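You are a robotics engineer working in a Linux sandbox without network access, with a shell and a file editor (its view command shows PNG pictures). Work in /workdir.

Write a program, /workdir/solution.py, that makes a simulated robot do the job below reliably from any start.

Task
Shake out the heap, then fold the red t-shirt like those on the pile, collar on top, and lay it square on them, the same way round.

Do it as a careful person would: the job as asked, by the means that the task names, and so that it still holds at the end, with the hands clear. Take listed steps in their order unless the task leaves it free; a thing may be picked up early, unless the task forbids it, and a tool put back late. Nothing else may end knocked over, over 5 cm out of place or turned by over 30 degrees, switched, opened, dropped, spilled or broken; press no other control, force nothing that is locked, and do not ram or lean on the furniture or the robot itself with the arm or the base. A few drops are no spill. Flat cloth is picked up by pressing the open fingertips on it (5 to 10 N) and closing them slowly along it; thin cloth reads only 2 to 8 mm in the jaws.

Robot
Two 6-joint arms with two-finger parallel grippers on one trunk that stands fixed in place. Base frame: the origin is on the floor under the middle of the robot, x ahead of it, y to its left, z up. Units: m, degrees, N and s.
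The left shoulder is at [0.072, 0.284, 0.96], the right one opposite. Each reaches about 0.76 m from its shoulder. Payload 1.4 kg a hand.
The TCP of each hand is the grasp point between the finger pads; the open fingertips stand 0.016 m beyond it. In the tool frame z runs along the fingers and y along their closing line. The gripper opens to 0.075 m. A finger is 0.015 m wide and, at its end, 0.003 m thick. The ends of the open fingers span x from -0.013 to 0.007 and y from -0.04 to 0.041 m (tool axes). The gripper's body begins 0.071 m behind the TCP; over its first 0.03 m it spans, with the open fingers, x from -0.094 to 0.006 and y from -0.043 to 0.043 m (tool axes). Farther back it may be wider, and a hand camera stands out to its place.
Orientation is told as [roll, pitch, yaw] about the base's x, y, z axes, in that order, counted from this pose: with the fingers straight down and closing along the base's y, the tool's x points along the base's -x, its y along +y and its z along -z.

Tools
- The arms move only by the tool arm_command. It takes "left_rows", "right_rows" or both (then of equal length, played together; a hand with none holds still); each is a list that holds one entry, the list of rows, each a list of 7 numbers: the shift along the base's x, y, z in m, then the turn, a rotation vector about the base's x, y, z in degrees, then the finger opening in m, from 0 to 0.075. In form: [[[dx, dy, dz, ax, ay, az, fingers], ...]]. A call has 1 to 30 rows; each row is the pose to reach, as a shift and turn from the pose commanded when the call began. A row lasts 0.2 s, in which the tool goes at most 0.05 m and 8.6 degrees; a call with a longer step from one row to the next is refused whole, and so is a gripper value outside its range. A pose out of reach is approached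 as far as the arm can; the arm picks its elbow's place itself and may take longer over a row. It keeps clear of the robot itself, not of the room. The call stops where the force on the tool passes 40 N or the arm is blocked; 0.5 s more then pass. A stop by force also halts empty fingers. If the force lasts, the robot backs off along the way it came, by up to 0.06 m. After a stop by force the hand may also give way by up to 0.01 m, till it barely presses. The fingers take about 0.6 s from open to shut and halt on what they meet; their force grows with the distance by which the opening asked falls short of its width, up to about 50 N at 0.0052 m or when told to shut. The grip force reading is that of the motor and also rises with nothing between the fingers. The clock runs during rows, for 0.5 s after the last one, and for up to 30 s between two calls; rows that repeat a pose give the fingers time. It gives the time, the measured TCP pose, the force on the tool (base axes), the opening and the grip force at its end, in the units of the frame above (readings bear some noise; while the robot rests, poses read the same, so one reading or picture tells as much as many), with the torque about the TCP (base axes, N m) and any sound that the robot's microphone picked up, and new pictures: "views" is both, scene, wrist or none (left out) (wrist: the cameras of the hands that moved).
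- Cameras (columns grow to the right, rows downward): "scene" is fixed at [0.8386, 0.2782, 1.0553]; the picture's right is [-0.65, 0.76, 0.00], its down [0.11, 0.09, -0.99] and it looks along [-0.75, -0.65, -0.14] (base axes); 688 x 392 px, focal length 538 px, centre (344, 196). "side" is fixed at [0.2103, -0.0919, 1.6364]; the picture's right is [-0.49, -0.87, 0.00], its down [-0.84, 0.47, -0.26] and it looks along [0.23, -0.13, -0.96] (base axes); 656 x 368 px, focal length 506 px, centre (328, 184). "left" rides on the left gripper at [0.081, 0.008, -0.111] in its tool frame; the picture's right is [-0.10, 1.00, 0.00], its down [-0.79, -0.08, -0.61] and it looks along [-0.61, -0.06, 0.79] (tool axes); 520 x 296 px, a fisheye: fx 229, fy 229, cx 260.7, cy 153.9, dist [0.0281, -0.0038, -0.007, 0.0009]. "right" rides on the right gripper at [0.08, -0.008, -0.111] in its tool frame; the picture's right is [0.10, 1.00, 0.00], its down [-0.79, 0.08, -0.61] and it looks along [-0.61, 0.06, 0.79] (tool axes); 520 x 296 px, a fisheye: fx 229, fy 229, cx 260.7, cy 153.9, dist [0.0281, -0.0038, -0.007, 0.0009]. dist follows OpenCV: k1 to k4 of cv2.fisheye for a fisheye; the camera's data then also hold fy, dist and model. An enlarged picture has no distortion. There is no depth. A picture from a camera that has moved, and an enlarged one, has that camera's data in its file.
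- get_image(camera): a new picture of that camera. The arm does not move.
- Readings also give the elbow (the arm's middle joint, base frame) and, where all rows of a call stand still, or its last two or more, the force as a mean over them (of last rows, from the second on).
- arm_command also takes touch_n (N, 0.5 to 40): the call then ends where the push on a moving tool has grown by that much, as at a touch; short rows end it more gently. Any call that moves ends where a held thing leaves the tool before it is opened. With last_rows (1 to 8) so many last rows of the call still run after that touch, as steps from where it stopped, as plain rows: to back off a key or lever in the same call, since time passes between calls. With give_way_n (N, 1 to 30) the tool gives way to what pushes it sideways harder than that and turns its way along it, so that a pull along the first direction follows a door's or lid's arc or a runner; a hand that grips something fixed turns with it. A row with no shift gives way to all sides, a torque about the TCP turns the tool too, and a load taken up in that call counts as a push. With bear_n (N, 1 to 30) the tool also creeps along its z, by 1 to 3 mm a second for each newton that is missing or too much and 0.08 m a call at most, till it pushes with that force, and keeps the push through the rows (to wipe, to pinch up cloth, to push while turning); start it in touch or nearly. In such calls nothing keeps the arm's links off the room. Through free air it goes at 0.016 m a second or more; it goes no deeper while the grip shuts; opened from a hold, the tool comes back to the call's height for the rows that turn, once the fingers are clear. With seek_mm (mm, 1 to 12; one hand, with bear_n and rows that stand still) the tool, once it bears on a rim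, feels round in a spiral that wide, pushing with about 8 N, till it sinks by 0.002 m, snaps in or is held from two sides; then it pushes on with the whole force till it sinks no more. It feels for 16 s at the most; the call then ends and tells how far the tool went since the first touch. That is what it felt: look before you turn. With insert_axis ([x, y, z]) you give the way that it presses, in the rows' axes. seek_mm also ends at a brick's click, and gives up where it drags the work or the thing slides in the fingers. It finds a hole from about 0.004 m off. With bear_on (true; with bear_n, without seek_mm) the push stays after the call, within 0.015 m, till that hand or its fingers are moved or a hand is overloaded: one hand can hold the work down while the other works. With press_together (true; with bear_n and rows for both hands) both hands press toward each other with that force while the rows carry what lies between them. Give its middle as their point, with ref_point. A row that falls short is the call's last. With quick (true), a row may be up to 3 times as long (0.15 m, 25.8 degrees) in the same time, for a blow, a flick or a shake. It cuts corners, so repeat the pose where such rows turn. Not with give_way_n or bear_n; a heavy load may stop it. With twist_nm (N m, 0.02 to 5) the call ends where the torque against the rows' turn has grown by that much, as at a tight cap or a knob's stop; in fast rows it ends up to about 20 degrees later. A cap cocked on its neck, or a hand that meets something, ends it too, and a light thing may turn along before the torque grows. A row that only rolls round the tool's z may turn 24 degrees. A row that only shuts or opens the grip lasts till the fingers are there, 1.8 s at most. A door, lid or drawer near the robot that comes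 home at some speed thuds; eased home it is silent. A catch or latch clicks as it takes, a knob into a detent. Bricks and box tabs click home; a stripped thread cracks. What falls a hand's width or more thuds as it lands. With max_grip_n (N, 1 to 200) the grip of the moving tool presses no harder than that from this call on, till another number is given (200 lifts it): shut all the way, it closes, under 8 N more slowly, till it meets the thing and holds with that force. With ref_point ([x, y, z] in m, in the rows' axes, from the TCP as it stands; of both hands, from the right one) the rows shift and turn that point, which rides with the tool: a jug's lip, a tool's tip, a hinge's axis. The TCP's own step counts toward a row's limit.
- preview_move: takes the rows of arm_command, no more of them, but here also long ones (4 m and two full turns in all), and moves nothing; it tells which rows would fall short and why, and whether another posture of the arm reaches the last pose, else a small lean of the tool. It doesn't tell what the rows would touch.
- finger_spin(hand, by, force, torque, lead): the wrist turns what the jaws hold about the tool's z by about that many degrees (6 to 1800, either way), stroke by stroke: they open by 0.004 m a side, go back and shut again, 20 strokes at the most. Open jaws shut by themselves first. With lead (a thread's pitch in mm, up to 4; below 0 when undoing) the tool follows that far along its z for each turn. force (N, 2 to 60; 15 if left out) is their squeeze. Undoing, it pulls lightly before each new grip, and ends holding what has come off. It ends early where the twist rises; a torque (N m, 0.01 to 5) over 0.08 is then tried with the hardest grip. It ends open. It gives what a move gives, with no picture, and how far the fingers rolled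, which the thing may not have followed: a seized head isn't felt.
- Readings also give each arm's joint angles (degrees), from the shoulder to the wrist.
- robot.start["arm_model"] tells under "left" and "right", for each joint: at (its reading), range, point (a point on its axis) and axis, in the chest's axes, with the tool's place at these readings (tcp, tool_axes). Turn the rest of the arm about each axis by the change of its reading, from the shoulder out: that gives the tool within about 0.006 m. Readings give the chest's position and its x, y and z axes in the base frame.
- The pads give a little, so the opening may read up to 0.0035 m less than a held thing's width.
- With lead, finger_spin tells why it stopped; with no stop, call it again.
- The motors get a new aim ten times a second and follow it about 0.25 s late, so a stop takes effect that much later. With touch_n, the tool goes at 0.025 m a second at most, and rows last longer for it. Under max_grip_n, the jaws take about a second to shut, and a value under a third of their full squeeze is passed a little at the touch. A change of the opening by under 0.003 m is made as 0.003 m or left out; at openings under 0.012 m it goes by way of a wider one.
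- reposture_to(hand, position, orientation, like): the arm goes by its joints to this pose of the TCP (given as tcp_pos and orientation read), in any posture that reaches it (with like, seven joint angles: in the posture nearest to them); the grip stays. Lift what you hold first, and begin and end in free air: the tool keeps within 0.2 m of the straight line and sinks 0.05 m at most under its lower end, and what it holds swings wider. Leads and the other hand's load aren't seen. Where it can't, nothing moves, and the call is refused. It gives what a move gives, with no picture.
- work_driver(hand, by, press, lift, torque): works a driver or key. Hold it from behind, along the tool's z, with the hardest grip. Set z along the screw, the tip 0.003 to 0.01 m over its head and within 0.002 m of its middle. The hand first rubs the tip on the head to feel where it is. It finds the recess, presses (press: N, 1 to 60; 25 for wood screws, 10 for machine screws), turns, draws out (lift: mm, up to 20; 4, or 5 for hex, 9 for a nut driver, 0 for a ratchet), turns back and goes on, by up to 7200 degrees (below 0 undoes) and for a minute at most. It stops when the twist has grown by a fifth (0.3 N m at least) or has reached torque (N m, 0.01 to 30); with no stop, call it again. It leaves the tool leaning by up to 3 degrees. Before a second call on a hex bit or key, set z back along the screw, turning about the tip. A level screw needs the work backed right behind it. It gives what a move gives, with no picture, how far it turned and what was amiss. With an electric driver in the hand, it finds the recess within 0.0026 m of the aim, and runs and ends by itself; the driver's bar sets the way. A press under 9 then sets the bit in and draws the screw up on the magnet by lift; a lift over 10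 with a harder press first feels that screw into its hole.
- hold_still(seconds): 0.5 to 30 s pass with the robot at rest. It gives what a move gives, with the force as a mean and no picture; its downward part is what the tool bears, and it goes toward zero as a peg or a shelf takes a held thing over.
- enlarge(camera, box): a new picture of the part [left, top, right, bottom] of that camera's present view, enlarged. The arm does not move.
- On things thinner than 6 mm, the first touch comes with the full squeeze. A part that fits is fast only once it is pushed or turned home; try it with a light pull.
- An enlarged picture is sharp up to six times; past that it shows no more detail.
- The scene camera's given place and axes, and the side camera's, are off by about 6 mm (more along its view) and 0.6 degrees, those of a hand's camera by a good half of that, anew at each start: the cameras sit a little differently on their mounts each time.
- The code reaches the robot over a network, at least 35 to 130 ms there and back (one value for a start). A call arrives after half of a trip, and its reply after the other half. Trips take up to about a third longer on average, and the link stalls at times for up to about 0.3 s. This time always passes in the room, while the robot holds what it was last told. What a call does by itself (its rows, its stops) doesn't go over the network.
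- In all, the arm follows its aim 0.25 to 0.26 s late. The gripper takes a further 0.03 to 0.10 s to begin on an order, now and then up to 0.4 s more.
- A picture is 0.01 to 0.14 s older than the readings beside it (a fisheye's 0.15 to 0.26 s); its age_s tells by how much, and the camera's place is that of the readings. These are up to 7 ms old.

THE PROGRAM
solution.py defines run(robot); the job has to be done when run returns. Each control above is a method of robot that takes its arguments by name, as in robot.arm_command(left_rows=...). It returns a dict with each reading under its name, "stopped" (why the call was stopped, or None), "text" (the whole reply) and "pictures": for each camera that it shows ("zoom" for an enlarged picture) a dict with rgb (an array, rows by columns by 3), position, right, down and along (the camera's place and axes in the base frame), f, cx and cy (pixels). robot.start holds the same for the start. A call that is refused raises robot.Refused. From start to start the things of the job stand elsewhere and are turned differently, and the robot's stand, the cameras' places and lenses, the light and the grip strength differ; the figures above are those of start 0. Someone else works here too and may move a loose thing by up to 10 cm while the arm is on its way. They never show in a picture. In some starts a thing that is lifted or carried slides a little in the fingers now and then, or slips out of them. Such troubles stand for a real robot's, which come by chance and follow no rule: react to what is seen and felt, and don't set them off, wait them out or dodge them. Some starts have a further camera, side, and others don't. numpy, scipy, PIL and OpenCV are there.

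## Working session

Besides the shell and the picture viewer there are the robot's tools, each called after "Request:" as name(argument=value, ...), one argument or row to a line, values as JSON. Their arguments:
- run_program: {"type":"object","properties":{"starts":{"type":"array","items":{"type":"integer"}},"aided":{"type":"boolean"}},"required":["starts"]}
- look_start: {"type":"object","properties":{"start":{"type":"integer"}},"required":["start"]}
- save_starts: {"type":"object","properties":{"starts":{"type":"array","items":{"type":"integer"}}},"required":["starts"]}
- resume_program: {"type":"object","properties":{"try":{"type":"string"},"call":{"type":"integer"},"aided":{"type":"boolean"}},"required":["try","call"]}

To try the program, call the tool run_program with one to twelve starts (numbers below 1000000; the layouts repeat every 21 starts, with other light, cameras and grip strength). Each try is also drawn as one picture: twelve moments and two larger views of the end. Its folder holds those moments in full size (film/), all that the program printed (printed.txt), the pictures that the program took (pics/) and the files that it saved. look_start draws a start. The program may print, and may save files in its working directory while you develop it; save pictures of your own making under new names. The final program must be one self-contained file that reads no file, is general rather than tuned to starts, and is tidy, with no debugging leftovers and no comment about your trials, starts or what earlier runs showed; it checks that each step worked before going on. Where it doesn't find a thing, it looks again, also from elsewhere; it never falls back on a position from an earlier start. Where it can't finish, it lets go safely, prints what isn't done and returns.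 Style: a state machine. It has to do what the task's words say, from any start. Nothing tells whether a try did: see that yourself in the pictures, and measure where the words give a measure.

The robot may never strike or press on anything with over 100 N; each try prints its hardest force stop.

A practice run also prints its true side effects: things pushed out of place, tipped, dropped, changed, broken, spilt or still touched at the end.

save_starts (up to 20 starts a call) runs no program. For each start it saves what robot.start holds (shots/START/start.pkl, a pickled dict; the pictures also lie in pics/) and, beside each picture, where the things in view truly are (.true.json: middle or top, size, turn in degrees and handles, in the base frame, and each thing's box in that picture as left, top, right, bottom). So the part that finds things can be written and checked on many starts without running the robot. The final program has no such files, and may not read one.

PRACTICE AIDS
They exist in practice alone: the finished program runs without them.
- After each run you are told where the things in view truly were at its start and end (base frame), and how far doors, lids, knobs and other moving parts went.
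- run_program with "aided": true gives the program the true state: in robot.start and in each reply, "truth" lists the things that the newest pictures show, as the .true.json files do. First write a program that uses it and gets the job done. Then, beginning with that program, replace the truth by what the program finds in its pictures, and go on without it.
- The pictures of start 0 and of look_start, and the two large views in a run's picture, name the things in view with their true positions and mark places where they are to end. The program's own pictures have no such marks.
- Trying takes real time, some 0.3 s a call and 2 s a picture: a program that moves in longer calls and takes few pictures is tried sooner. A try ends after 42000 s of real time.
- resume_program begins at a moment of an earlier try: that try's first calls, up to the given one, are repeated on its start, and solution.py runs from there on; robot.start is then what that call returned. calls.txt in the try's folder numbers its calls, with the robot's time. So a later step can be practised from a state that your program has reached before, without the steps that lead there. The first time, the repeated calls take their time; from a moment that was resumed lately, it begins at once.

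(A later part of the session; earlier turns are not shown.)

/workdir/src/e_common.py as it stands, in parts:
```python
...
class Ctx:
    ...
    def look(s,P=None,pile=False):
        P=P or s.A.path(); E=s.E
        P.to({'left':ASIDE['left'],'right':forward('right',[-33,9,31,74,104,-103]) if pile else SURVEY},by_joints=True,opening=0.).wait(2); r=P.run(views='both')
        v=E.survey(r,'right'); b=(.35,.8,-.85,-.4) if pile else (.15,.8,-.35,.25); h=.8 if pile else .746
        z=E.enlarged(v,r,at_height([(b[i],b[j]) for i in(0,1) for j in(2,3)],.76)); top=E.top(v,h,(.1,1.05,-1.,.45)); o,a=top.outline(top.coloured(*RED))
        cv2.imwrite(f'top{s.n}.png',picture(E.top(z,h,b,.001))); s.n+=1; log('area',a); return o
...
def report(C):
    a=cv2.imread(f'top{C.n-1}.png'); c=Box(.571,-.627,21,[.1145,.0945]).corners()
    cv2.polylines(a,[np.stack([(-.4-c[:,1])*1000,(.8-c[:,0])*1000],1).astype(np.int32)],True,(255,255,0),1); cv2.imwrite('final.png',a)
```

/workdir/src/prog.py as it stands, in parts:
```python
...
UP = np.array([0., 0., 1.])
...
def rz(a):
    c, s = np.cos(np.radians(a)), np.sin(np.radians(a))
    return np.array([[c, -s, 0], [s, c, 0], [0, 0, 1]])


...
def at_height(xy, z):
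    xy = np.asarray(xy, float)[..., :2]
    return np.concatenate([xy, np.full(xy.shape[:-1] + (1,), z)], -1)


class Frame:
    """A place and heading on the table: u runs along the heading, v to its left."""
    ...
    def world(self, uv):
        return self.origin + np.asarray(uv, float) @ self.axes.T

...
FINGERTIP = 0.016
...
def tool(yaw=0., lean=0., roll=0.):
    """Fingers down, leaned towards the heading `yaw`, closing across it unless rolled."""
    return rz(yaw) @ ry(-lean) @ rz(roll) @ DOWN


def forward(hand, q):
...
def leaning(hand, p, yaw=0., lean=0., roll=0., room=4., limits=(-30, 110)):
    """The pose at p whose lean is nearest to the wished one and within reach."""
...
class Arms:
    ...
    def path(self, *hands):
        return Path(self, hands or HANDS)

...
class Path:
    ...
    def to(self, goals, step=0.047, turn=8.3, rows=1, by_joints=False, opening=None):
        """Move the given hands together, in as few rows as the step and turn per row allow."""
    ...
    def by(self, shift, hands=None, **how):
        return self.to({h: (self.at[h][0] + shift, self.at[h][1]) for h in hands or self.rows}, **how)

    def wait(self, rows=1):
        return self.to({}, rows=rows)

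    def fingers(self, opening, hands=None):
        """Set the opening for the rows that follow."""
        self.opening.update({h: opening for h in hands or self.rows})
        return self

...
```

```bash
cd /workdir && cat src/p3_cam.py src/p4_things.py src/p5_moves.py
```

```text
# ----------------------------------------------------------------- cameras

class View:
    """A picture with its camera, which may be turned about the fingertips to correct it."""

    def __init__(self, picture, hand, reply):
        self.picture, self.rgb, self.hand = picture, picture['rgb'], hand
        self.pivot, R = read_pose(reply, hand)
        azimuth = heading(self.pivot - R @ WRIST_TO_TCP - BASE[hand])
        pitch_axis = rz(azimuth)[:, 1]
        self.wrist_axes = np.array([pitch_axis, unit(np.cross(pitch_axis, R[:, 2])), R[:, 2]]).T
        self.clear = clear_of_hand(picture, reply[hand + '_gripper_width'])
        self.correct(np.zeros(3))

    def correct(self, turn, shift=0.):
        c, R = self.picture, from_rotvec(turn)
        self.turn, self.shift = turn, shift
        self.position = self.pivot + R @ (c['position'] - self.pivot) + shift
        self.axes = R @ np.array([c['right'], c['down'], c['along']]).T
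        return self

    def _distort(self, angle):
        k, a = self.picture['dist'], angle * angle
        return 1 + a * (k[0] + a * (k[1] + a * (k[2] + a * k[3])))

    def project(self, points):
        c = self.picture
        x, y, z = np.moveaxis((np.asarray(points, float) - self.position) @ self.axes, -1, 0)
        if 'dist' in c:
            r = np.hypot(x, y) + 1e-12
            angle = np.arctan2(r, z)
            scale = angle * self._distort(np.minimum(angle, 1.4)) / r
        else:
            scale = 1 / np.maximum(z, 1e-6)
        return np.stack([c['cx'] + c['f'] * scale * x, c['cy'] + c.get('fy', c['f']) * scale * y], -1)

    def rays(self, pixels):
        c = self.picture
        x = (pixels[..., 0] - c['cx']) / c['f']
        y = (pixels[..., 1] - c['cy']) / c.get('fy', c['f'])
        z = np.ones_like(x)
        if 'dist' in c:
            angle = r = np.hypot(x, y) + 1e-12
            for _ in range(6):
                angle = r / self._distort(angle)
            z = r / np.tan(angle)
        return unit(np.stack([x, y, z], -1)) @ self.axes.T

    def on_plane(self, pixels, z):
        d = self.rays(np.asarray(pixels, float))
        return self.position + d * ((z - self.position[2]) / d[..., 2])[..., None]


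def sample(image, pixels, order=1):
    return map_coordinates(image, [pixels[..., 1], pixels[..., 0]], order=order)


def clear_of_hand(picture, opening):
    """Mask of the pixels that neither the gripper nor the lens's rim covers."""
    mask = np.zeros(picture['rgb'].shape[:2], np.uint8)
    if 'dist' not in picture:
        return mask + 1
    cv2.circle(mask, (260, 154), 250, 1, -1)
    mask[:2] = mask[-2:] = 0
    for s in (-1, 1):
        finger = np.array([(-14, 108), (14, 108), (100, 215), (100, 296), (-14, 296)], float)
        finger[:, 0] = 260 + s * (finger[:, 0] + 760 * opening)
        cv2.fillPoly(mask, [finger.astype(np.int32)], 0)
    mask[212:, 130:395] = 0
    return mask


def table_colour(view):
    """The table top's colour as this camera shows it."""
    pixels = view.project(at_height(np.mgrid[0.42:0.8:0.02, -0.9:0.28:0.02].reshape(2, -1).T, TABLE_Z))
    pixels = pixels[sample(view.clear, pixels, 0) > 0].astype(int)
    colours = view.rgb[pixels[:, 1], pixels[:, 0]].astype(float)
    return np.median(colours[colours[:, 2] >= np.median(colours[:, 2])], 0) if len(colours) > 30 else None


class TableEdges:
    """The table's near edge (0) and left edge (1) as one hand-camera view shows them."""

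    INWARD = np.array([[1., 0, 0], [0, -1, 0]])

    def __init__(self, view, white):
        self.view = view
        rgb = cv2.GaussianBlur(view.rgb.astype(np.float32), (0, 0), 0.9) / white
        light = rgb.mean(2)
        likeness = light - 1.5 * (rgb.max(2) - rgb.min(2))
        self.likeness = np.minimum(likeness / np.percentile(likeness[view.clear > 0], 85), 1.2)
        self.on_table = np.clip((self.likeness - 0.5) / 0.15, 0, 1) * view.clear
        self.rays = [np.zeros((0, 3))] * 2

    def _line(self, edge, offset, span, slope, count):
        """Pixels along an edge and the pixel directions that lead onto the table."""
        along = np.linspace(*span, count)
        across = np.asarray(offset)[..., None] + np.asarray(slope)[..., None] * (along - np.mean(span))
        along = np.broadcast_to(along, across.shape)
        points = at_height(np.stack([along, across] if edge else [across, along], -1), TABLE_Z)
        pixels = self.view.project(points)
        normal = unit(np.gradient(pixels, axis=-2))[..., ::-1] * [1, -1]
        inward = self.view.project(points + 0.003 * self.INWARD[edge]) - pixels
        return pixels, normal * np.sign((normal * inward).sum(-1, keepdims=True))

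    def search(self, edge, limits, span, most_slope):
        """Find the edge among the lines within these limits; returns its offset, or None."""
        offset, slope = np.meshgrid(np.arange(*limits, 0.003), np.arange(-most_slope, most_slope, 0.008))
        pixels, inward = self._line(edge, offset, span, slope, 50)
        inner, outer = pixels + 2.5 * inward, pixels - 2.5 * inward
        step = np.clip(sample(self.likeness, inner) - sample(self.likeness, outer), 0, 0.25)
        weight = sample(self.on_table, inner) * sample(self.on_table, pixels + 10 * inward)
        strength = (step * weight * sample(self.view.clear, outer, 0)).mean(-1)
        best = np.unravel_index(strength.argmax(), strength.shape)
        if strength[best] > 0.035:
            self._trace(edge, *self._line(edge, offset[best], span, slope[best], 100))
            return offset[best]

    def _trace(self, edge, pixels, inward):
        """Keep the rays through the steepest steps close to a line."""
        s = np.arange(-4.5, 4.51, 0.5)
        across = pixels[:, None] + s[:, None] * inward[:, None]
        profile = sample(self.likeness, across)
        step = profile[:, 4:] - profile[:, :-4]
        rows, best = np.arange(len(step)), step.argmax(1).clip(1, step.shape[1] - 2)
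        a, b, c = (step[rows, best + i] for i in (-1, 0, 1))
        found = pixels + (s[2:-2][best] + 0.25 * (a - c) / np.minimum(a - 2 * b + c, -1e-6))[:, None] * inward
        good = (b > 0.06) & (b >= a) & (b >= c) & (sample(self.view.clear, across, 0).min(1) > 0)
        self.rays[edge] = self.view.rays(found[good & (sample(self.on_table, across[:, -1]) > 0.5)]) @ self.view.axes

    def misfit(self, corner):
        """How far, in pixels, the traced edges lie off those through the table's corner."""
        normals = unit(np.cross(at_height(corner, TABLE_Z) - self.view.position, np.cross(self.INWARD, UP)))
        return np.concatenate([r @ self.view.axes.T @ n for r, n in zip(self.rays, normals)]) * self.view.picture['f']


def robust_fit(misfits, priors, start):
    """Least squares that lets go of outliers among the misfits (pixels)."""
    x = np.array(start, float)
    for scale in (4., 0.7):
        def errors(y):
            m = misfits(y)
            return np.r_[0.5 * np.sign(m) * np.sqrt(np.log1p((m / scale) ** 2)), priors(y)]
        x = least_squares(errors, x, max_nfev=30).x
    misfits(x)
    return x


class Eyes:
    """Takes hand-camera pictures and corrects their cameras by the table's edges.

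    The hands are truly turned a few degrees off their readings, about the fingertips.
    """

    def __init__(self, robot):
        self.robot = robot
        self.wrist_error = {h: np.zeros(3) for h in HANDS}
        self.white, self.corner, self.seen = {}, None, []

    def view(self, reply, hand):
        view = View(reply['pictures'][hand], hand, reply)
        return view.correct(view.wrist_axes @ self.wrist_error[hand])

    def calibrate(self, reply):
        """Add this reply's pictures to those that fix the table's near left corner and the wrists' errors."""
        for hand in HANDS:
            if hand in reply['pictures']:
                view = self.view(reply, hand)
                white = self.white.get(hand, table_colour(view))
                if white is not None:
                    self.white[hand] = white
                    self.seen.append(TableEdges(view, white))
                    self._find_edges(self.seen[-1], 0.05)
        if self.corner is None:
            return False

        def misfits(x):
            for edges, own in zip(self.seen, x[8:].reshape(-1, 6)):
                wrist = x[2:8].reshape(2, 3)[HANDS.index(edges.view.hand)]
                edges.view.correct(edges.view.wrist_axes @ wrist + own[:3], own[3:] / 1000)
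            return np.concatenate([edges.misfit(self.corner + x[:2] / 1000) for edges in self.seen])

        spread = np.r_[100, 100, [2.5, 1.5, 3.5] * 2, [0.7, 0.7, 0.7, 3, 3, 3] * len(self.seen)]
        x = robust_fit(misfits, lambda x: x / spread,
                       np.r_[0, 0, self.wrist_error['left'], self.wrist_error['right'], np.zeros(6 * len(self.seen))])
        self.corner = self.corner + x[:2] / 1000
        self.wrist_error = dict(zip(HANDS, x[2:8].reshape(2, 3)))
        return True

    def _find_edges(self, edges, doubt):
        y = edges.view.position[1]
        half = 1.6 * (edges.view.position[2] - TABLE_Z)
        span = max(y - half, -0.95), min(y + half, 0.28)
        if self.corner is None:
            near = edges.search(0, (0.12, 0.55), span, 0.16)
            left = near and edges.search(1, (0.15, 0.6), (near + 0.04, near + 0.45), 0.16)
            self.corner = np.array([near, left]) if left else None
        else:
            near, left = self.corner
            doubt_left = doubt * (1 + 2 * abs(left - y))
            edges.search(0, (near - doubt, near + doubt), span, 3 * doubt)
            edges.search(1, (left - doubt_left, left + doubt_left), (near + 0.02, near + min(half, 0.55)), 3 * doubt)

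    def survey(self, reply, hand):
        """A view from afar, set right by the table's edges in it."""
        view = self.view(reply, hand)
        edges, turn = TableEdges(view, self.white[hand]), view.turn
        self._find_edges(edges, 0.03)

        def misfits(x):
            view.correct(turn + x[:3], x[3:] / 1000)
            return edges.misfit(self.corner)

        robust_fit(misfits, lambda x: x / [0.8, 0.8, 0.8, 3, 3, 3], np.zeros(6))
        return view

    def enlarged(self, view, reply, points):
        """A sharper picture of these points from the camera that took the view."""
        pixels = view.project(points)
        size = view.rgb.shape[1::-1]
        low = np.clip(pixels.min(0), 0, np.subtract(size, 24))
        high = np.clip(pixels.max(0), low + 24, size)
        picture = self.robot.enlarge(camera=view.hand, box=[int(v) for v in (*low, *high)])['pictures']['zoom']
        return View(picture, view.hand, reply).correct(view.turn, view.shift)

    def top(self, view, z, box=(0.1, 1.05, -0.6, 0.45), cell=0.002):
        return TopView(view, self.white[view.hand], z, box, cell)


class TopView:
    """A picture redrawn as a map of the plane at height z: rows run along x, columns along y."""

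    def __init__(self, view, white, z, box, cell):
        self.view, self.z, self.cell, self.origin = view, z, cell, np.array([box[0], box[2]])
        self.points = np.moveaxis(np.mgrid[box[0]:box[1]:cell, box[2]:box[3]:cell], 0, -1)
        pixels = view.project(at_height(self.points, z)).astype(np.float32)
        self.rgb = (cv2.remap(view.rgb, pixels, None, cv2.INTER_CUBIC) + 3.) / (white + 3)
        self.clear = cv2.remap(view.clear, pixels, None, cv2.INTER_NEAREST) > 0
        r, g, b = np.moveaxis(np.log(cv2.GaussianBlur(self.rgb, (0, 0), 1.)), -1, 0)
        self.hue, self.chroma = np.degrees(np.arctan2(g - b, r - g)), np.hypot(g - b, r - g)

    def coloured(self, hues, chroma):
        mask = (self.hue > hues[0]) & (self.hue < hues[1]) & (self.chroma > chroma) & (self.rgb.max(2) > 0.15)
        return cv2.morphologyEx(mask.astype(np.uint8), cv2.MORPH_OPEN, np.ones((3, 3), np.uint8))

    def outline(self, mask):
        """The outline of the largest patch, as points on the table, and its area."""
        contours = cv2.findContours(mask, cv2.RETR_EXTERNAL, cv2.CHAIN_APPROX_NONE)[0]
        if not contours:
            return np.zeros((0, 2)), 0.
        contour = max(contours, key=cv2.contourArea)
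        return self.origin + contour[:, 0, ::-1] * self.cell, cv2.contourArea(contour) * self.cell ** 2

    def value(self, image, points, order=1):
        return sample(image, ((points - self.origin) / self.cell)[..., ::-1], order)


# ------------------------------------------------------------------ things

RED = (-15, 30), 0.33
CARDBOARD = (34, 63), 0.17
TRAY_HEIGHT = 0.055
PILE_TOP, SHIRT_ON_PILE = TABLE_Z + 0.042, 0.021


class Box(Frame):
    """A rectangle on the table; `half` holds half its length (along u) and half its width."""

    def __init__(self, x, y, angle, half):
        super().__init__(x, y, angle)
        self.half = np.array(half, float)

    def corners(self):
        return self.world(self.half * [(-1, -1), (1, -1), (1, 1), (-1, 1)])

    def turned_to(self, angle):
        """The same rectangle, described by the one of its four headings nearest to angle."""
        quarters = int(np.round(wrap(angle - self.angle) / 90))
        return Box(*self.origin, wrap(self.angle + 90 * quarters), self.half[::-1] if quarters % 2 else self.half)


def outside(polygon, points):
    """Signed distance of points from a convex, anticlockwise polygon."""
    normals = unit(np.roll(polygon, -1, 0) - polygon)[:, ::-1] * [1, -1]
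    return ((points[:, None] - polygon) * normals).sum(-1).max(1)


def fit_box(top, mask, depth):
    """The upright box with its top in the map's plane that has the mask's outline, and the misfit."""
    outline, area = top.outline(mask)
    if area < 0.015:
        return None, 1.
    (x, y), size, angle = cv2.minAreaRect(outline.astype(np.float32))
    outline = outline[top.value(cv2.erode(top.clear.astype(np.uint8), np.ones((5, 5))), outline, 0) > 0]
    if len(outline) < 100:
        return None, 1.
    eye = top.view.position
    shrink = (eye[2] - top.z) / (eye[2] - top.z + depth)

    def errors(p):
        rim = Box(*p[:3], p[3:]).corners()
        hull = np.vstack([rim, eye[:2] + (rim - eye[:2]) * shrink])
        return outside(hull[cv2.convexHull(hull.astype(np.float32), returnPoints=False)[:, 0]], outline)

    fit = least_squares(errors, [x, y, angle, size[0] / 2, size[1] / 2], loss='cauchy', f_scale=0.003,
                        x_scale=[1, 1, 400, 1, 1])
    return Box(*fit.x[:3], fit.x[3:]), float(np.percentile(abs(fit.fun), 70))


def find_tray(eyes, view):
    near, left = eyes.corner
    top = eyes.top(view, TABLE_Z + TRAY_HEIGHT, (near - 0.05, near + 0.68, -0.75, left))
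    mask = cv2.morphologyEx(top.coloured(*CARDBOARD), cv2.MORPH_CLOSE, np.ones((5, 5), np.uint8))
    tray, misfit = fit_box(top, mask, TRAY_HEIGHT)
    return tray.turned_to(0) if misfit < 0.005 and tray.half.min() > 0.07 else None


def pile_mask(top):
    """Cloth that is neither red nor cardboard."""
    return top.coloured((65, 181), 0.22) | top.coloured((-181, -60), 0.15)


def find_pile(eyes, view):
    near, left = eyes.corner
    top = eyes.top(view, PILE_TOP - 0.005, (near - 0.02, near + 0.66, left - 1.38, -0.4))
    pile, misfit = fit_box(top, top.coloured((65, 110), 0.25), SHIRT_ON_PILE - 0.01)
    if misfit > 0.008 or pile.half.min() < 0.07:
        return None
    return pile.turned_to(pile.angle + (90 if pile.half[1] > pile.half[0] else 0))


# ------------------------------------------------------------------- moves

SURVEY = forward('right', [51, -8, 50, 82, 105, -112])
ASIDE = {h: forward(h, [-10, 0, 55, 82, 90, 0]) for h in HANDS}


def fingertips_at(hand, point, yaw=0., free=20., lean=0., room=4.):
    """A pose with the fingertips at the point, closing across `yaw` give or take `free`, and fairly upright."""
    options = [(abs(t - lean) + 30 * (d / max(free, 1)) ** 2, yaw + d, t)
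               for d in np.arange(-free, free + 1, 5.) for t in range(-30, 47, 2)]
    for _, y, t in sorted(options):
        R = tool(y, t)
        p = np.asarray(point, float) - FINGERTIP * R[:, 2]
        if slack(hand, p, R) > room and slack(hand, p + 0.05 * UP, R) > 1:
            return p, R
    raise Trouble(f'the {hand} hand cannot reach {np.round(point, 2)}')


def press_depth(hand, p):
    """How far below the touch to aim for a light press: the farther out, the softer the arm."""
    return np.interp(np.linalg.norm((p - BASE[hand])[:2]), [0.3, 0.5], [0.008, 0.011])


def touch_down(path, poses):
    """Come down from above, slowly at the last, until the fingertips press."""
    path.to({h: (p + 0.05 * UP, R) for h, (p, R) in poses.items()}, by_joints=True)
    path.to({h: (p + 0.012 * UP, R) for h, (p, R) in poses.items()}, step=0.02)
    return path.to({h: (p - press_depth(h, p) * UP, R) for h, (p, R) in poses.items()}, rows=3).by(-0.0005 * UP)


def pinch(arms, poses, opening=0.04, lift=0.03):
    """Press the open fingertips on the cloth, close them along it and raise it a little."""
    path = touch_down(arms.path(*poses).fingers(opening), poses)
    path.by(0.002 * UP, opening=0.014, rows=3).by(0.001 * UP, opening=0.).by(0.003 * UP, rows=3)
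    path.by((lift + 0.005) * UP, step=0.02).run()
    return [h for h in poses if arms.width(h) < 0.0008]


def let_go(path, hands, opening=0.03, back=0.05):
    path.by(0.001 * UP, hands, opening=opening).by(0.002 * UP, hands, rows=2)
    return path.to({h: (path.at[h][0] - back * path.at[h][1][:, 2] + 0.02 * UP, path.at[h][1]) for h in hands}, step=0.03)


def crosswise(hand, point, axis, sideways, tilt=0., room=4.):
    """A pose with the fingertips at the point that closes along `axis`.

    The fingers point `sideways` degrees to the axis's right (left if negative), and forward by about `tilt`.
    """
    for trial in sorted(range(-30, 100, 2), key=lambda t: abs(t - tilt)):
        R = rz(axis) @ ry(-trial) @ tool(-90 * np.sign(sideways), abs(sideways))
        p = np.asarray(point, float) - FINGERTIP * R[:, 2]
        if slack(hand, p, R) > room:
            return p, R
    raise Trouble(f'the {hand} hand cannot reach {np.round(point, 2)}')
```

```bash
cd /workdir && cat src/e_common.py; cat exp/e2.py; cat src/dev.py; cat res.py fake.py build.py
```

```text
from dev import *
from prog import *
class Ctx:
    def __init__(s,robot):
        s.robot=Rec(robot); s.A=Arms(s.robot); s.E=E=Eyes(s.robot); s.n=0
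        E.calibrate(load('008_start13')[0][3]); E.calibrate(load('011_start13')[1][3]); s.near=E.corner[0]
        s.pile=Frame(.571,-.627,21)
    def look(s,P=None,pile=False):
        P=P or s.A.path(); E=s.E
        P.to({'left':ASIDE['left'],'right':forward('right',[-33,9,31,74,104,-103]) if pile else SURVEY},by_joints=True,opening=0.).wait(2); r=P.run(views='both')
        v=E.survey(r,'right'); b=(.35,.8,-.85,-.4) if pile else (.15,.8,-.35,.25); h=.8 if pile else .746
        z=E.enlarged(v,r,at_height([(b[i],b[j]) for i in(0,1) for j in(2,3)],.76)); top=E.top(v,h,(.1,1.05,-1.,.45)); o,a=top.outline(top.coloured(*RED))
        cv2.imwrite(f'top{s.n}.png',picture(E.top(z,h,b,.001))); s.n+=1; log('area',a); return o
def body(o,F,half):
    q=o[F.local(o)[:,0]<.22]
    def err(x):
        l=Frame(*x[:3]).local(q); return np.maximum(-l[:,0],abs(l[:,1])-x[3])
    x=least_squares(err,[*F.origin,F.angle,half],loss='cauchy',f_scale=.004,x_scale=[1,1,300,1]).x; log('body',x); return Frame(*x[:3]),x[3]
def reach(h,p,yaw,free):
    p=np.array(p)
    for k in range(30):
        try: fingertips_at(h,p+[.012,-.016*SIDE[h],0],yaw,free,room=2); return fingertips_at(h,p,yaw,free,room=7)
        except Trouble: p=p+[-.003,.004*SIDE[h],0]
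def fold(A,F,h,u,v,W=.088):
    s=SIDE[h]; miss=pinch(A,{h:fingertips_at(h,at_height(F.world([u,s*v]),.742),F.angle,15)},opening=.035,lift=.012); log('miss',miss)
    r=v-W; P=A.path(h)
    for a in(50,90,130,165): P.to({h:reach(h,at_height(F.world([u,s*(W+r*np.cos(np.radians(a)))]),.752+.65*r*np.sin(np.radians(a))),F.angle,25)},step=.035)
    P.to({h:reach(h,at_height(F.world([u,s*(W-r+.003)]),.756),F.angle,25)})
    P.by(.001*UP,opening=.025).by(.001*UP,rows=2).by([-.004,-s*.016,.006]).by([-.02,0,.05],step=.03).by([-.03,s*.15,.02]).run()
def half_fold(A,F,half,end=.39,home=.225):
    def two(F,u,z,t=0): return {h:crosswise(h,at_height(F.world([u,SIDE[h]*(half-inset)]),z),F.angle,psi*SIDE[h],t) for h in HANDS}
    inset,psi=.016,20
    P=A.path().fingers(.035); P.to({h:(p+[0,SIDE[h]*.05,.02],R) for h,(p,R) in two(F,.012,.80).items()},by_joints=True).run()
    log('miss',pinch(A,two(F,.012,.742),opening=.035,lift=.015)); P=A.path()
    G=Frame(*F.world([min(home-F.origin[0],0),0]),F.angle); P.to(two(G,.012,.765),step=.03)
    for f,z,t in((.08,.83,0),(.25,.89,-10),(.5,.915,-20),(.78,.87,-30),(.93,.81,-30),(1,.78,-30)): P.to(two(G,.012+f*(end-.012),z,t),step=.04)
    P.by(.001*UP,opening=.03).by(.001*UP,rows=2).to(two(G,end+.025,.795,-30)).by(.06*UP)
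    P.to({h:(P.at[h][0]+[-.08,SIDE[h]*.08,.03],P.at[h][1]) for h in HANDS}); P.run(); return G
def pack_frame(o,G):
    l=G.local(o); mid=l[abs(l[:,1]-np.median(l[:,1]))<.05]; u0=np.percentile(mid[:,0],5); band=l[(l[:,0]>u0+.03)&(l[:,0]<u0+.09)]; v0=(band[:,1].max()+band[:,1].min())/2
    log('pack',u0,v0,'len',l[:,0].max()-u0,'wid',np.ptp(band[:,1]),np.ptp(l[:,1])); return Frame(*G.world([u0,v0]),G.angle)
def pick(A,K,psi=38,phi=35,op=.065,deep=.012):
    R=rz(K.angle)@ry(-phi)@tool(90,psi); n=rz(K.angle)@ry(-phi)@np.array([1.,0,0])
    def at(u,z,o): return {'right':(at_height(K.world([u,0]),z)+n*(o/2+.002)-FINGERTIP*R[:,2],R)}
    P=A.path().fingers(op,['right']); P.to({**at(-.03,.81,op),'left':forward('left',[20,-10,100,82,90,0])},by_joints=True).to(at(deep-.012,.76,op),step=.02).to(at(deep,.744,op),rows=2).to(at(deep,.737,op),rows=2).run(views='both')
    P=A.path('right'); P.to(at(deep,.739,.016),opening=.016,rows=4).to(at(deep,.74,.006),opening=0.).by(.003*UP,rows=3).run(views='both')
def hang(A,K,psi=38):
    P=A.path(); h='right'
    for u,z in((.02,.82),(.08,.92),(.1,1.0)): P.to({h:crosswise(h,at_height(K.world([u,0]),z),K.angle,-psi,0)},step=.035)
    P.to({h:leaning(h,[.45,-.2,1.05],70,psi),'left':leaning('left',[.36,.12,1.0],-45,40)},step=.035).wait(2).run(views='both')
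def flip(A,psi=38):
    P=A.path(); h='right'
    P.to({h:leaning(h,[.47,-.3,1.06],0,psi+6),'left':leaning('left',[.36,.05,1.0],-50,50)}).to({h:leaning(h,[.45,-.42,1.07],-75,psi)}).wait(2).run(views='both')
def lay(A,pile,psi=38,L=.225):
    h='right'; P=A.path(h)
    def at(s,z,t=30):
        while True:
            try: return {h:crosswise(h,at_height(pile.world([s-.115,0]),z),pile.angle,psi,t)}
            except Trouble: s-=.005
    P.to(at(.215,.782+L+.05,60),step=.035).wait(2).to(at(.215,.782+L-.005,60),step=.02).run(views='both')
    for a in(20,40,60,78,90):
        c,s=np.cos(np.radians(a)),np.sin(np.radians(a)); P.to(at(.215-.2*s**1.35,.803+(L-.026)*abs(c)**1.35,60-a/4),step=.025)
    P.wait(1); R=P.at[h][1]
    P.by(.001*UP,opening=.03).by(.001*UP,rows=2).by(-.04*R[:,2]-.015*rz(pile.angle)[:,0],step=.02).by(.08*UP).run()
def preview(A,P):
    rows={h:r[len(r)-1::-max(1,-(-len(r)//30))][::-1] for h,r in P.rows.items()}
    return A.robot.preview_move(**{h+'_rows':[[[*map(float,p-A.aim[h][0]),*map(float,to_rotvec(R@A.aim[h][1].T)),.03] for p,R,_ in rows[h]]] for h in rows})['text']
def sleeve_point(o,F,h):
    l=F.local(o)*[1,SIDE[h]]; m=np.zeros((300,200),np.uint8); cv2.fillPoly(m,[(l[:,::-1]*500).round().astype(np.int32)],1)
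    q=np.argwhere(m)/500; q=q[q[:,0]>.22]; q=q[q[:,1]>q[:,1].max()-.026]; return q.mean(0)
def fold_side(A,F,h,sleeve,hem,W=.088):
    s=SIDE[h]; o=HANDS[1-HANDS.index(h)]
    def at(a,dz=0,more=0):
        c,n=np.cos(np.radians(a)),np.sin(np.radians(a)); f=lambda p,W=W:at_height(F.world([p[0],s*(W+(p[1]-W)*c-more)]),.742+dz+.7*(p[1]-W)*n)
        return {h:reach(h,f(sleeve),F.angle,15 if a==0 else 25),o:fingertips_at(o,f(hem,hem[1]-.05),F.angle+s*(58+a/15),5,28+a/20)}
    P=A.path().fingers(.035); P.to({h:at(0,.08)[h],o:leaning(o,at_height(F.world([.02,-s*.15]),.88),0,0)},by_joints=True).to(at(0,.06),by_joints=True)
    P.run()
    log('miss',pinch(A,at(0),opening=.035,lift=.012)); P=A.path()
    for a in(50,90,130,165): P.to(at(a,.01),step=.035)
    P.to(at(180,.012,-.003)); P.by(.001*UP,opening=.025).by(.001*UP,rows=2).to(at(180,.02,.013)).by([-.01,0,.05],step=.03)
    P.to({o:leaning(o,at_height(F.world([.03,-s*.22]),.9),0,0),h:leaning(h,at_height(F.world([.22,s*.1]),.9),0,20)},by_joints=True)
    P.to({h:leaning(h,at_height(F.world([.1,s*.24]),.9),0,0)},by_joints=True); P.run()

def carry(A,K,psi=38):
    P=A.path(); h='right'
    for u,z in((.03,.83),(.09,.93),(.1,1.02)): P.to({h:crosswise(h,at_height(K.world([u,0]),z),K.angle,-psi,0)},step=.045)
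    P.to({h:leaning(h,[.47,-.2,1.06],60,psi),'left':leaning('left',[.36,.12,1.0],-45,40)}).run(views='both')
    P.to({h:leaning(h,[.5,-.32,1.06],0,psi+6)}).to({h:leaning(h,[.52,-.45,1.07],-60,psi+6)}).run(views='both')
def report(C):
    a=cv2.imread(f'top{C.n-1}.png'); c=Box(.571,-.627,21,[.1145,.0945]).corners()
    cv2.polylines(a,[np.stack([(-.4-c[:,1])*1000,(.8-c[:,0])*1000],1).astype(np.int32)],True,(255,255,0),1); cv2.imwrite('final.png',a)
import sys; sys.path.insert(0,'/workdir/src')
from dev import *
from prog import *
def run(robot):
    robot=Rec(robot); A=Arms(robot); E=Eyes(robot)
    E.calibrate(load('008_start13')[0][3]); near,left=E.corner
    s=robot.T['red t-shirt']; hem=sorted(np.array(s['own_corners'][:2]),key=lambda p:-p[1])
    P=A.path().fingers(0.); P.to({'left':leaning('left',[near+.02,left-.08,.82],0,-16),'right':SURVEY},by_joints=True).wait(2); E.calibrate(P.run(views='wrist')); near,left=E.corner; log('corner',E.corner,E.wrist_error)
    pinch(A,{h:fingertips_at(h,at_height(a[:2]+[.012,-.008*SIDE[h]],.742),free=0) for h,a in zip(HANDS,hem)})
    w=.148; y0=-.05
    def at(x,z,t): return {h:leaning(h,[x,y0+SIDE[h]*w,z],0,t) for h in HANDS}
    def fling(k):
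        P=A.path(); P.to(at(.42,1.0,40)).to(at(.33 if k!=1 else .56,1.22,70)).run()
        rows=[(.42,1.22,70),(.55,1.21,78),(.66,1.17,82),(.67,1.04,74),(.63,.91,54),(.57,.83,36)]
        if k==1: rows=[(.5,1.22,70),(.39,1.22,70),(.33,1.22,70)]+rows
        if k==2: rows.insert(3,(.67,1.15,82))
        for r in rows: P.to(at(*r),step=.149,turn=25)
        r=P.run(quick=True,views='both'); return robot.T['red t-shirt']['neck'][0]
    res=[fling(k) for k in range(3)]; k=int(np.argmax(res)); log('fling',res)
    if res[2]<res[k]-.03: fling(k)
    P=A.path(); P.to(at(near+.04,.768,10),step=.035); let_go(P,HANDS)
    cnt=[0]
    def look(P):
        P.to({'left':ASIDE['left'],'right':SURVEY},by_joints=True,opening=0.).wait(2); r=P.run(views='both')
        v=E.survey(r,'right'); z=E.enlarged(v,r,at_height([(.25,-.3),(.25,.15),(.75,-.3),(.75,.15)],.74)); top=E.top(v,.746); o,a=top.outline(top.coloured(*RED))
        cv2.imwrite(f'top{cnt[0]}.png',picture(E.top(z,.746,(.2,.8,-.35,.25),.001))); cnt[0]+=1; log('area',a,v.turn); return o
    o=look(P)
    def body(o,F,half):
        q=o[F.local(o)[:,0]<.22]
        def err(x):
            l=Frame(*x[:3]).local(q); return np.maximum(-l[:,0],abs(l[:,1])-x[3])
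        x=least_squares(err,[*F.origin,F.angle,half],loss='cauchy',f_scale=.004,x_scale=[1,1,300,1]).x; log('body',x); return Frame(*x[:3]),x[3]
    F,half=body(o,Frame(near+.03,y0,0),.16); l=F.local(o); length=l[abs(l[:,1])<.08,0].max(); log('length',length)
    W=.088
    def reach(h,p,yaw,free):
        p=np.array(p)
        for k in range(30):
            try: fingertips_at(h,p+[.012,-.016*SIDE[h],0],yaw,free,room=2); return fingertips_at(h,p,yaw,free,room=7)
            except Trouble: p=p+[-.003,.004*SIDE[h],0]
    def fold(h,u,v,P=None):
        s=SIDE[h]; miss=pinch(A,{h:fingertips_at(h,at_height(F.world([u,s*v]),.742),F.angle,15)},lift=.015); log('miss',miss)
        r=v-W; P=A.path(h)
        for a in(50,90,130,165): P.to({h:reach(h,at_height(F.world([u,s*(W+r*np.cos(np.radians(a)))]),.752+.7*r*np.sin(np.radians(a))),F.angle,25)},step=.03)
        P.to({h:reach(h,at_height(F.world([u,s*(W-r+.003)]),.756),F.angle,25)}).wait(1)
        P.by(.001*UP,opening=.025).by(.001*UP,rows=2).by([-.008,-s*.008,.008]).by([-.03,s*.01,.05],step=.03).by([-.04,s*.14,.04]).run(views='wrist')
    P=A.path().fingers(.04); P.to({h:leaning(h,[.45,y0+SIDE[h]*.26,.9],0,10) for h in HANDS},by_joints=True).run()
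    for h in HANDS:
        q=l[(l[:,0]>.27)&(l[:,0]<.42)]*[1,SIDE[h]]; m=q[:,1].max(); u=q[q[:,1]>m-.008,0].mean(); log('sleeve',h,u,m); fold(h,u,m-.01)
    look(A.path())
    P=A.path().fingers(.04); P.to({h:leaning(h,[.35,y0+SIDE[h]*.26,.9],0,0) for h in HANDS},by_joints=True).run()
    for h in HANDS: fold(h,.02,half-.009)
    o=look(A.path()); F,half=body(o,F,.09); l=F.local(o); length=l[abs(l[:,1])<.08,0].max(); log('length',length)
    def two(u,z): return {h:fingertips_at(h,at_height(F.world([u,SIDE[h]*(half-.008)]),z),F.angle-SIDE[h]*15,10) for h in HANDS}
    log('miss',pinch(A,two(.018,.742))); P=A.path(); end=length-.06
    for f,z in((.2,.85),(.5,.91),(.8,.84),(1,.772)): P.to(two(.018+f*(end-.018),z),step=.04)
    P.wait(1); let_go(P,HANDS); o=look(P)
    (x,y),size,ang=cv2.minAreaRect(o.astype(np.float32)); B=Box(x,y,ang,np.array(size)/2).turned_to(F.angle); log('pack',B.origin,B.angle,B.half*2)
    corner=B.world(-B.half*[1,.55]); yaw=B.angle+25; d=rz(yaw)[:,0]
    def scoop(s,z,op,lean=72):
        R=tool(yaw,lean,-90); n=tool(yaw,lean+90)[:,2]; return {'right':(at_height(corner,z)+s*d-.016*R[:,2]+n*(op/2+.003),R)}
    P=A.path().fingers(.06,['right']); P.to({**scoop(-.02,.80,.06),'left':forward('left',[20,-10,100,82,90,0])},by_joints=True).to(scoop(-.02,.737,.06),step=.02).wait(1).run(views='both')
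    P=A.path('right'); P.to(scoop(.07,.738,.06),step=.02).run(views='both')
    P.to(scoop(.07,.745,.014),opening=.014,rows=3).by(.001*UP,opening=0.).by(.003*UP,rows=3).run(views='both')
    P=A.path(); P.to({'right':leaning('right',[.52,-.12,.98],yaw,84,-90),'left':leaning('left',[.5,.17,.98],-60,20)},step=.03).wait(1).run(views='both')
import sys,time,pickle,re,os
sys.path.insert(0,'/workdir/src')
import numpy as np, cv2
np.set_printoptions(precision=3,suppress=True,linewidth=200)
def log(*a):
    with open('log.txt','a') as f: print(*a,file=f)
def start_no(): return int(re.search(r'start(\d+)',os.getcwd()).group(1))
class Rec:
    """Dev wrapper: logs and keeps every reply."""
    def __init__(s,robot):
        s._r=robot; s.start=robot.start; s.Refused=robot.Refused; s.n=0; s.T={}; s.job=None; s.dump('start',{},robot.start)
    def dump(s,name,kw,r):
        for t in r.get('truth',[]): s.T[t['name']]=t
        with open('rec.pkl','ab') as f: pickle.dump((s.n,name,kw,r),f)
    def __getattr__(s,name):
        def call(**kw):
            t=time.time(); r=getattr(s._r,name)(**kw); s.n+=1; s.dump(name,kw,r)
            if name=='arm_command':
                extra=[l for l in r['text'].split('\n') if l and not l.startswith(('t:','left_','right_','chest','left joint','right joint'))]
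                o=f"#{s.n} t{r['t']:.1f} {time.time()-t:.0f}s"
                for h in('left','right'):
                    if h+'_rows' in kw: o+=f" | {h[0]} {np.array(r[h+'_tcp_pos'])} F{np.array(r[h+'_force']).round().astype(int)} w{r[h+'_gripper_width']*1000:.1f} g{r[h+'_grip_force']:.0f}"
                log(o,r['stopped'] or '',*extra)
                for t in r.get('truth',[]):
                    if t['name'].startswith('red') and kw.get('views')=='both': log('     truth',t['own_corners'],t['neck'],t['lies_open'],t['top_z'])
            return r
        return call
def load(run):
    o=[]
    with open(f'/workdir/runs/{run}/rec.pkl','rb') as f:
        while True:
            try: o.append(pickle.load(f))
            except EOFError: return o
def picture(top): return (np.clip(top.rgb[::-1,::-1,::-1],0,1.4)*180).astype(np.uint8).copy()
def px(top,p): return (np.array(top.rgb.shape[1::-1])-1-((np.asarray(p)[...,:2]-top.origin)/top.cell)[...,::-1]).round().astype(np.int32)
def sheet(ims,cols,out='/workdir/view/a.jpg'):
    H=max(i.shape[0] for i in ims); W=max(i.shape[1] for i in ims); ims=[np.pad(i,((0,H-i.shape[0]),(0,W-i.shape[1]),(0,0))) for i in ims]
    while len(ims)%cols: ims.append(np.zeros_like(ims[0]))
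    cv2.imwrite(out,np.vstack([np.hstack(ims[i:i+cols]) for i in range(0,len(ims),cols)]))
import sys,glob; sys.path.insert(0,'/workdir/src')
from dev import *
R=sorted(glob.glob('/workdir/runs/*_start13'))[-1]; os.system(f'rm -f /workdir/view/a.jpg; date; echo {R}; cut -c1-170 {R}/log.txt'); L=load(R.split('/')[-1]); ims=[]
if os.path.exists(R+'/final.png'): ims.append(cv2.imread(R+'/final.png'))
for spec in sys.argv[1:]:
    n,c=spec.split(':'); a=L[int(n)][3]['pictures'][c]['rgb'][...,::-1]; a=a[:,:450] if c=='scene' else a; ims.append(cv2.resize(a.copy(),(450,int(450*a.shape[0]/a.shape[1]))))
sheet(ims,4)
"""Kinematic stand-in to catch crashes and unreachable rows: python3 fake.py RUN:CALL ..."""
import sys,os,pickle,runpy,re,json,glob; sys.path.insert(0,'/workdir/src')
from dev import *
import prog; from prog import *
sys.path.insert(0,'/workdir'); from coll import arm_gap,body_gap
class Fake:
    class Refused(Exception): pass
    def __init__(s,spec):
        T={}; run,c=spec.split(':'); L=load(run); L=L[:int(c)+1] if int(c)>=0 else L; s.start={}; pics={}
        for _,_,_,r in L:
            s.start.update(r); pics.update(r.get('pictures',{}))
            for t in r.get('truth',[]): T[t['name']]=t
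        pics.setdefault('zoom',pics['scene']); s.start['pictures']=pics
        s.start['truth']=list(T.values()); s.start['stopped']=None; s.start['text']=''; s.r=dict(s.start); s.t0=s.r['t']; s.p={h:read_pose(s.r,h) for h in HANDS}; s.bad=[]; s.close=[]; s.n=0
    def arm_command(s,**kw):
        r=s.r=dict(s.r); s.n+=1; seq={h:[s.p[h]]*31 for h in HANDS}
        for h in HANDS:
            if h+'_rows' not in kw: continue
            rows=np.array(kw[h+'_rows'][0]); k=3 if kw.get('quick') else 1; prev=np.zeros(7)
            for i,w in enumerate(rows):
                assert np.linalg.norm(w[:3]-prev[:3])<=.05*k and np.linalg.norm(to_rotvec(from_rotvec(w[3:6])@from_rotvec(prev[3:6]).T))<=8.6*k,('step',h); prev=w
                p,R=s.p[h][0]+w[:3],from_rotvec(w[3:6])@s.p[h][1]
                seq[h][i]=(p,R)
                if slack(h,p,R)<0: s.bad.append((s.n,h,i,p,inverse(h,p,R)))
            s.p[h]=p,R; r[h+'_tcp_pos']=list(p); r[h+'_orientation']=list(Rotation.from_matrix(R@DOWN).as_euler('xyz',degrees=True)); r[h+'_gripper_width']=max(w[6],.003)
        ok=[i for i in range(len(rows)) if all(inverse(h,*seq[h][i]) is not None for h in HANDS)]
        if ok:
            g=min((arm_gap({h:seq[h][i] for h in HANDS}),i) for i in ok); b=min((body_gap(h,*seq[h][i]),i,h) for i in ok for h in HANDS)
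            if g[0]<.025 or b[0]<.015: s.close.append(f'call {s.n} arm {g[0]:.3f}@{g[1]} body {b[0]:.3f}@{b[1]}{b[2][0]}')
        r['t']=r['t']+.2*len(rows)+.6; return r
    def __getattr__(s,n): return lambda **kw:s.r
if __name__=='__main__':
  for spec in sys.argv[1:]:
    n=re.search(r'(\d+)(:-?\d+)?$',spec).group(1); d=f'/tmp/fake_start{n}'; os.makedirs(d,exist_ok=True); os.chdir(d); os.system('rm -f *'); f=Fake(spec)
    if os.path.exists('/tmp/patch.py'): exec(open('/tmp/patch.py').read())
    try: runpy.run_path('/workdir/solution.py')['run'](f)
    except Exception as e:
        import traceback; print(n,[l.strip()[:130] for l in traceback.format_exc().splitlines() if "File" in l or "Error" in l or 'Trouble' in l][-5:])
    print(spec,'t %.0f'%(f.r['t']-f.t0),len(f.bad),f.bad[:3],f.close)
import glob
open('/workdir/src/prog.py','w').write(''.join(open(f).read() for f in sorted(glob.glob('/workdir/src/p[0-9]_*.py'))))
```

```bash
cd /workdir && cat > solution.py <<'EOF'
import sys; sys.path.insert(0,'/workdir/src')
from e_common import *
def run(robot):
    C=Ctx(robot); A=C.A; h='right'
    corner=np.array([.437,-.139]); yaw=36; roll=-90; op=.06
    def scoop(s,z,o,lean=62):
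        R=tool(yaw,lean,roll); n=tool(yaw,lean+90)[:,2]
        return {h:(at_height(corner,z)+s*rz(yaw)[:,0]-FINGERTIP*R[:,2]+n*(o/2+.003),R)}
    P=A.path().fingers(op,[h]); P.to({**scoop(-.02,.80,op),'left':forward('left',[20,-10,100,82,90,0])},by_joints=True).to(scoop(-.02,.755,op),step=.02).to(scoop(-.02,.741,op),rows=2).wait(1).run(views='both')
    P=A.path(h); P.to(scoop(.07,.742,op,66),step=.015).run(views='both')
    P.to(scoop(.07,.75,.014,66),opening=.014,rows=3).by(.001*UP,opening=0.).by(.003*UP,rows=3).run(views='both')
    P=A.path(); P.to({h:leaning(h,[.52,-.08,.88],yaw,60,roll)},step=.035).to({h:leaning(h,[.50,-.12,1.0],yaw,35,roll)},step=.04)
    P.to({h:leaning(h,[.44,-.22,1.06],12,10,roll),'left':leaning('left',[.40,.14,1.0],-55,50)}).wait(1).run(views='both')
    P.to({h:leaning(h,[.45,-.30,1.06],0,10,0)}).to({h:leaning(h,[.44,-.38,1.06],-12,10,-roll)}).run(views='both')
    D=Frame(*C.pile.world([-.11,.088]),C.pile.angle-40); L=.25
    def at(s,z,lean): return {h:leaning(h,at_height(D.world([s,0]),z),D.angle,lean,-roll)}
    P=A.path(h); P.to(at(.25,.782+L+.04,70),step=.04).wait(2).to(at(.26,.782+L-.01,75),step=.02).run(views='both')
    for a in(20,40,60,78,90):
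        c,s=np.cos(np.radians(a)),np.sin(np.radians(a)); P.to(at(.26-.232*s**1.35,.80+(L-.028)*abs(c)**1.35,75),step=.03)
    P.wait(1).run(views='both'); R=P.at[h][1]
    P.by(.008*UP,opening=.025).by(.001*UP,rows=2).by(-.07*rz(D.angle)[:,0],step=.02).by(.08*UP).run()
    C.look(pile=True); report(C)
EOF
cat /tmp/patch.py 2>/dev/null; python3 fake.py 016_start13:15
```

```text
k=[0]
def outl(s,m):
    k[0]+=1
    P=[(0,-.16),(.28,-.16),(.27,-.2),(.34,-.23),(.45,-.06),(.45,.06),(0,.09)] if k[0]==1 else [(0,-.09),(.45,-.09),(.45,.09),(0,.09)] if k[0]==2 else [(.16,-.09),(.39,-.09),(.39,.09),(.16,.09)]
    P=np.array(P)+[.28,-.05]; return np.vstack([np.linspace(a,b,50) for a,b in zip(P,np.roll(P,-1,0))]),.1
TopView.outline=outl
016_start13:15 t 33 2 [(9, 'right', 5, array([ 0.414, -0.576,  0.809]), array([-40.115,  50.308, 145.819, -89.041,  69.74 , -96.076])), (9, 'right', 6, array([ 0.397, -0.571,  0.809]), array([-41.467,  50.618, 149.405, -92.785,  68.448, -96.503]))] ['call 9 arm 0.481@2 body 0.003@6r']
```

```bash
cd /workdir && python3 - <<'EOF'
s=open('solution.py').read()
s=s.replace("abs(c)**1.35,75),step=.03)","abs(c)**1.35,80-a/6),step=.03)")
s=s.replace(".by(-.07*rz(D.angle)[:,0],step=.02).by(.08*UP).run()",".to(at(-.035,.815,58),step=.02).to(at(-.04,.89,50)).run()")
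open('solution.py','w').write(s)
EOF
python3 fake.py 016_start13:15
```

```text
016_start13:15 t 33 0 [] []
```

Request:
resume_program(
  try="016_start13",
  call=48,
  aided=true,
)

```text
start 13: the program ran to its end; ended at 208 s after 11 calls; force stops 0; side effects: none; picture: runs/019_start13/film.png
truly, at the start (base frame, m): red t-shirt middle [0.356, -0.263, 0.774], its own corners (two of the hem, then the upper outer ends) [[0.29, -0.264, 0.742], [0.337, -0.267, 0.742], [0.385, -0.357, 0.741], [0.307, -0.19, 0.741]], the middle of its top edge [0.429, -0.263, 0.747], 19% lying open; cardboard flat middle [0.487, 0.104, 0.767], turned -97.0 degrees
truly, at the end (base frame, m): red t-shirt middle [0.59, -0.661, 0.794], its own corners (two of the hem, then the upper outer ends) [[0.709, -0.669, 0.756], [0.599, -0.584, 0.8], [0.623, -0.676, 0.809], [0.587, -0.723, 0.791]], the middle of its top edge [0.698, -0.645, 0.802], 25% lying open
```

```bash
cd /workdir && python3 res.py 1:right 2:right 3:scene 4:scene 4:left 5:scene 5:left 6:scene 6:right 7:scene 7:right
```

```text
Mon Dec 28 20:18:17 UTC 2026
/workdir/runs/019_start13
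#1 t181.4 12s | l [0.257 0.231 1.038] F[2 0 0] w0.0 g37 | r [ 0.421 -0.152  0.787] F[-1  0  3] w60.0 g0 
#2 t182.4 3s | l [0.257 0.231 1.038] F[1 0 1] w0.0 g36 | r [ 0.421 -0.152  0.78 ] F[-2  1  2] w60.0 g0 
     truth [[0.642, -0.051, 0.745], [0.618, -0.072, 0.745], [0.525, -0.051, 0.754], [0.54, -0.106, 0.757]] [0.642, -0.058, 0.742] 0.26 0.788
#3 t184.2 22s | r [ 0.494 -0.101  0.784] F[-2 -1  1] w60.0 g0 
     truth [[0.643, -0.05, 0.745], [0.619, -0.071, 0.744], [0.526, -0.05, 0.754], [0.542, -0.104, 0.758]] [0.643, -0.057, 0.742] 0.25 0.787
#4 t186.3 56s | r [ 0.485 -0.104  0.77 ] F[ 1  0 -1] w3.6 g51 
     truth [[0.643, -0.05, 0.745], [0.619, -0.071, 0.744], [0.526, -0.05, 0.754], [0.54, -0.105, 0.757]] [0.643, -0.057, 0.742] 0.25 0.788
#5 t190.1 233s | l [0.397 0.141 1.005] F[-1  0  0] w0.0 g36 | r [ 0.44  -0.22   1.061] F[-4  1 -3] w3.6 g51 
     truth [[0.471, -0.224, 0.801], [0.449, -0.268, 0.924], [0.431, -0.207, 0.897], [0.398, -0.126, 0.746]] [0.417, -0.274, 0.835] 0.14 1.093
#6 t194.8 135s | l [0.397 0.142 1.005] F[0 0 1] w0.0 g36 | r [ 0.441 -0.379  1.056] F[1 1 0] w3.6 g51 
     truth [[0.443, -0.395, 0.787], [0.465, -0.334, 0.919], [0.434, -0.426, 0.883], [0.341, -0.431, 0.754]] [0.481, -0.377, 0.814] 0.14 1.077
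#7 t198.4 72s | r [ 0.681 -0.667  1.029] F[ 3 -2  1] w3.6 g50 
     truth [[0.721, -0.652, 0.767], [0.763, -0.65, 0.91], [0.701, -0.693, 0.861], [0.599, -0.695, 0.811]] [0.772, -0.701, 0.809] 0.13 1.033
#8 t201.9 125s | r [ 0.466 -0.594  0.806] F[1 1 2] w3.6 g51 
     truth [[0.712, -0.67, 0.76], [0.599, -0.584, 0.8], [0.621, -0.676, 0.81], [0.587, -0.723, 0.791]] [0.697, -0.646, 0.803] 0.25 0.839
#9 t204.3 54s | r [ 0.396 -0.57   0.885] F[ 0  1 -4] w24.4 g0 
#10 t207.8 12s | l [0.371 0.354 1.21 ] F[-1 -1 -3] w0.0 g36 | r [ 0.335 -0.579  1.366] F[ 0 -1  1] w0.0 g40 
     truth [[0.709, -0.669, 0.756], [0.599, -0.584, 0.8], [0.623, -0.676, 0.809], [0.587, -0.723, 0.791]] [0.698, -0.645, 0.802] 0.25 0.838
area 0.031509999999999996Traceback (most recent call last):
  File "/workdir/res.py", line 6, in <module>
    n,c=spec.split(':'); a=L[int(n)][3]['pictures'][c]['rgb'][...,::-1]; a=a[:,:450] if c=='scene' else a; ims.append(cv2.resize(a.copy(),(450,int(450*a.shape[0]/a.shape[1]))))
                           ~~~~~~~~~~~~~~~~~~~~~~~~^^^
KeyError: 'right'
```

View /workdir/view/a.jpg

```text
The path /workdir/view/a.jpg does not exist. Please provide a valid path.
```

```bash
cd /workdir && python3 res.py 2:right 3:right 3:scene 4:scene 5:scene 5:left 6:scene 6:left 7:scene 8:scene 8:right >/dev/null
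```

```text
(no output)
```

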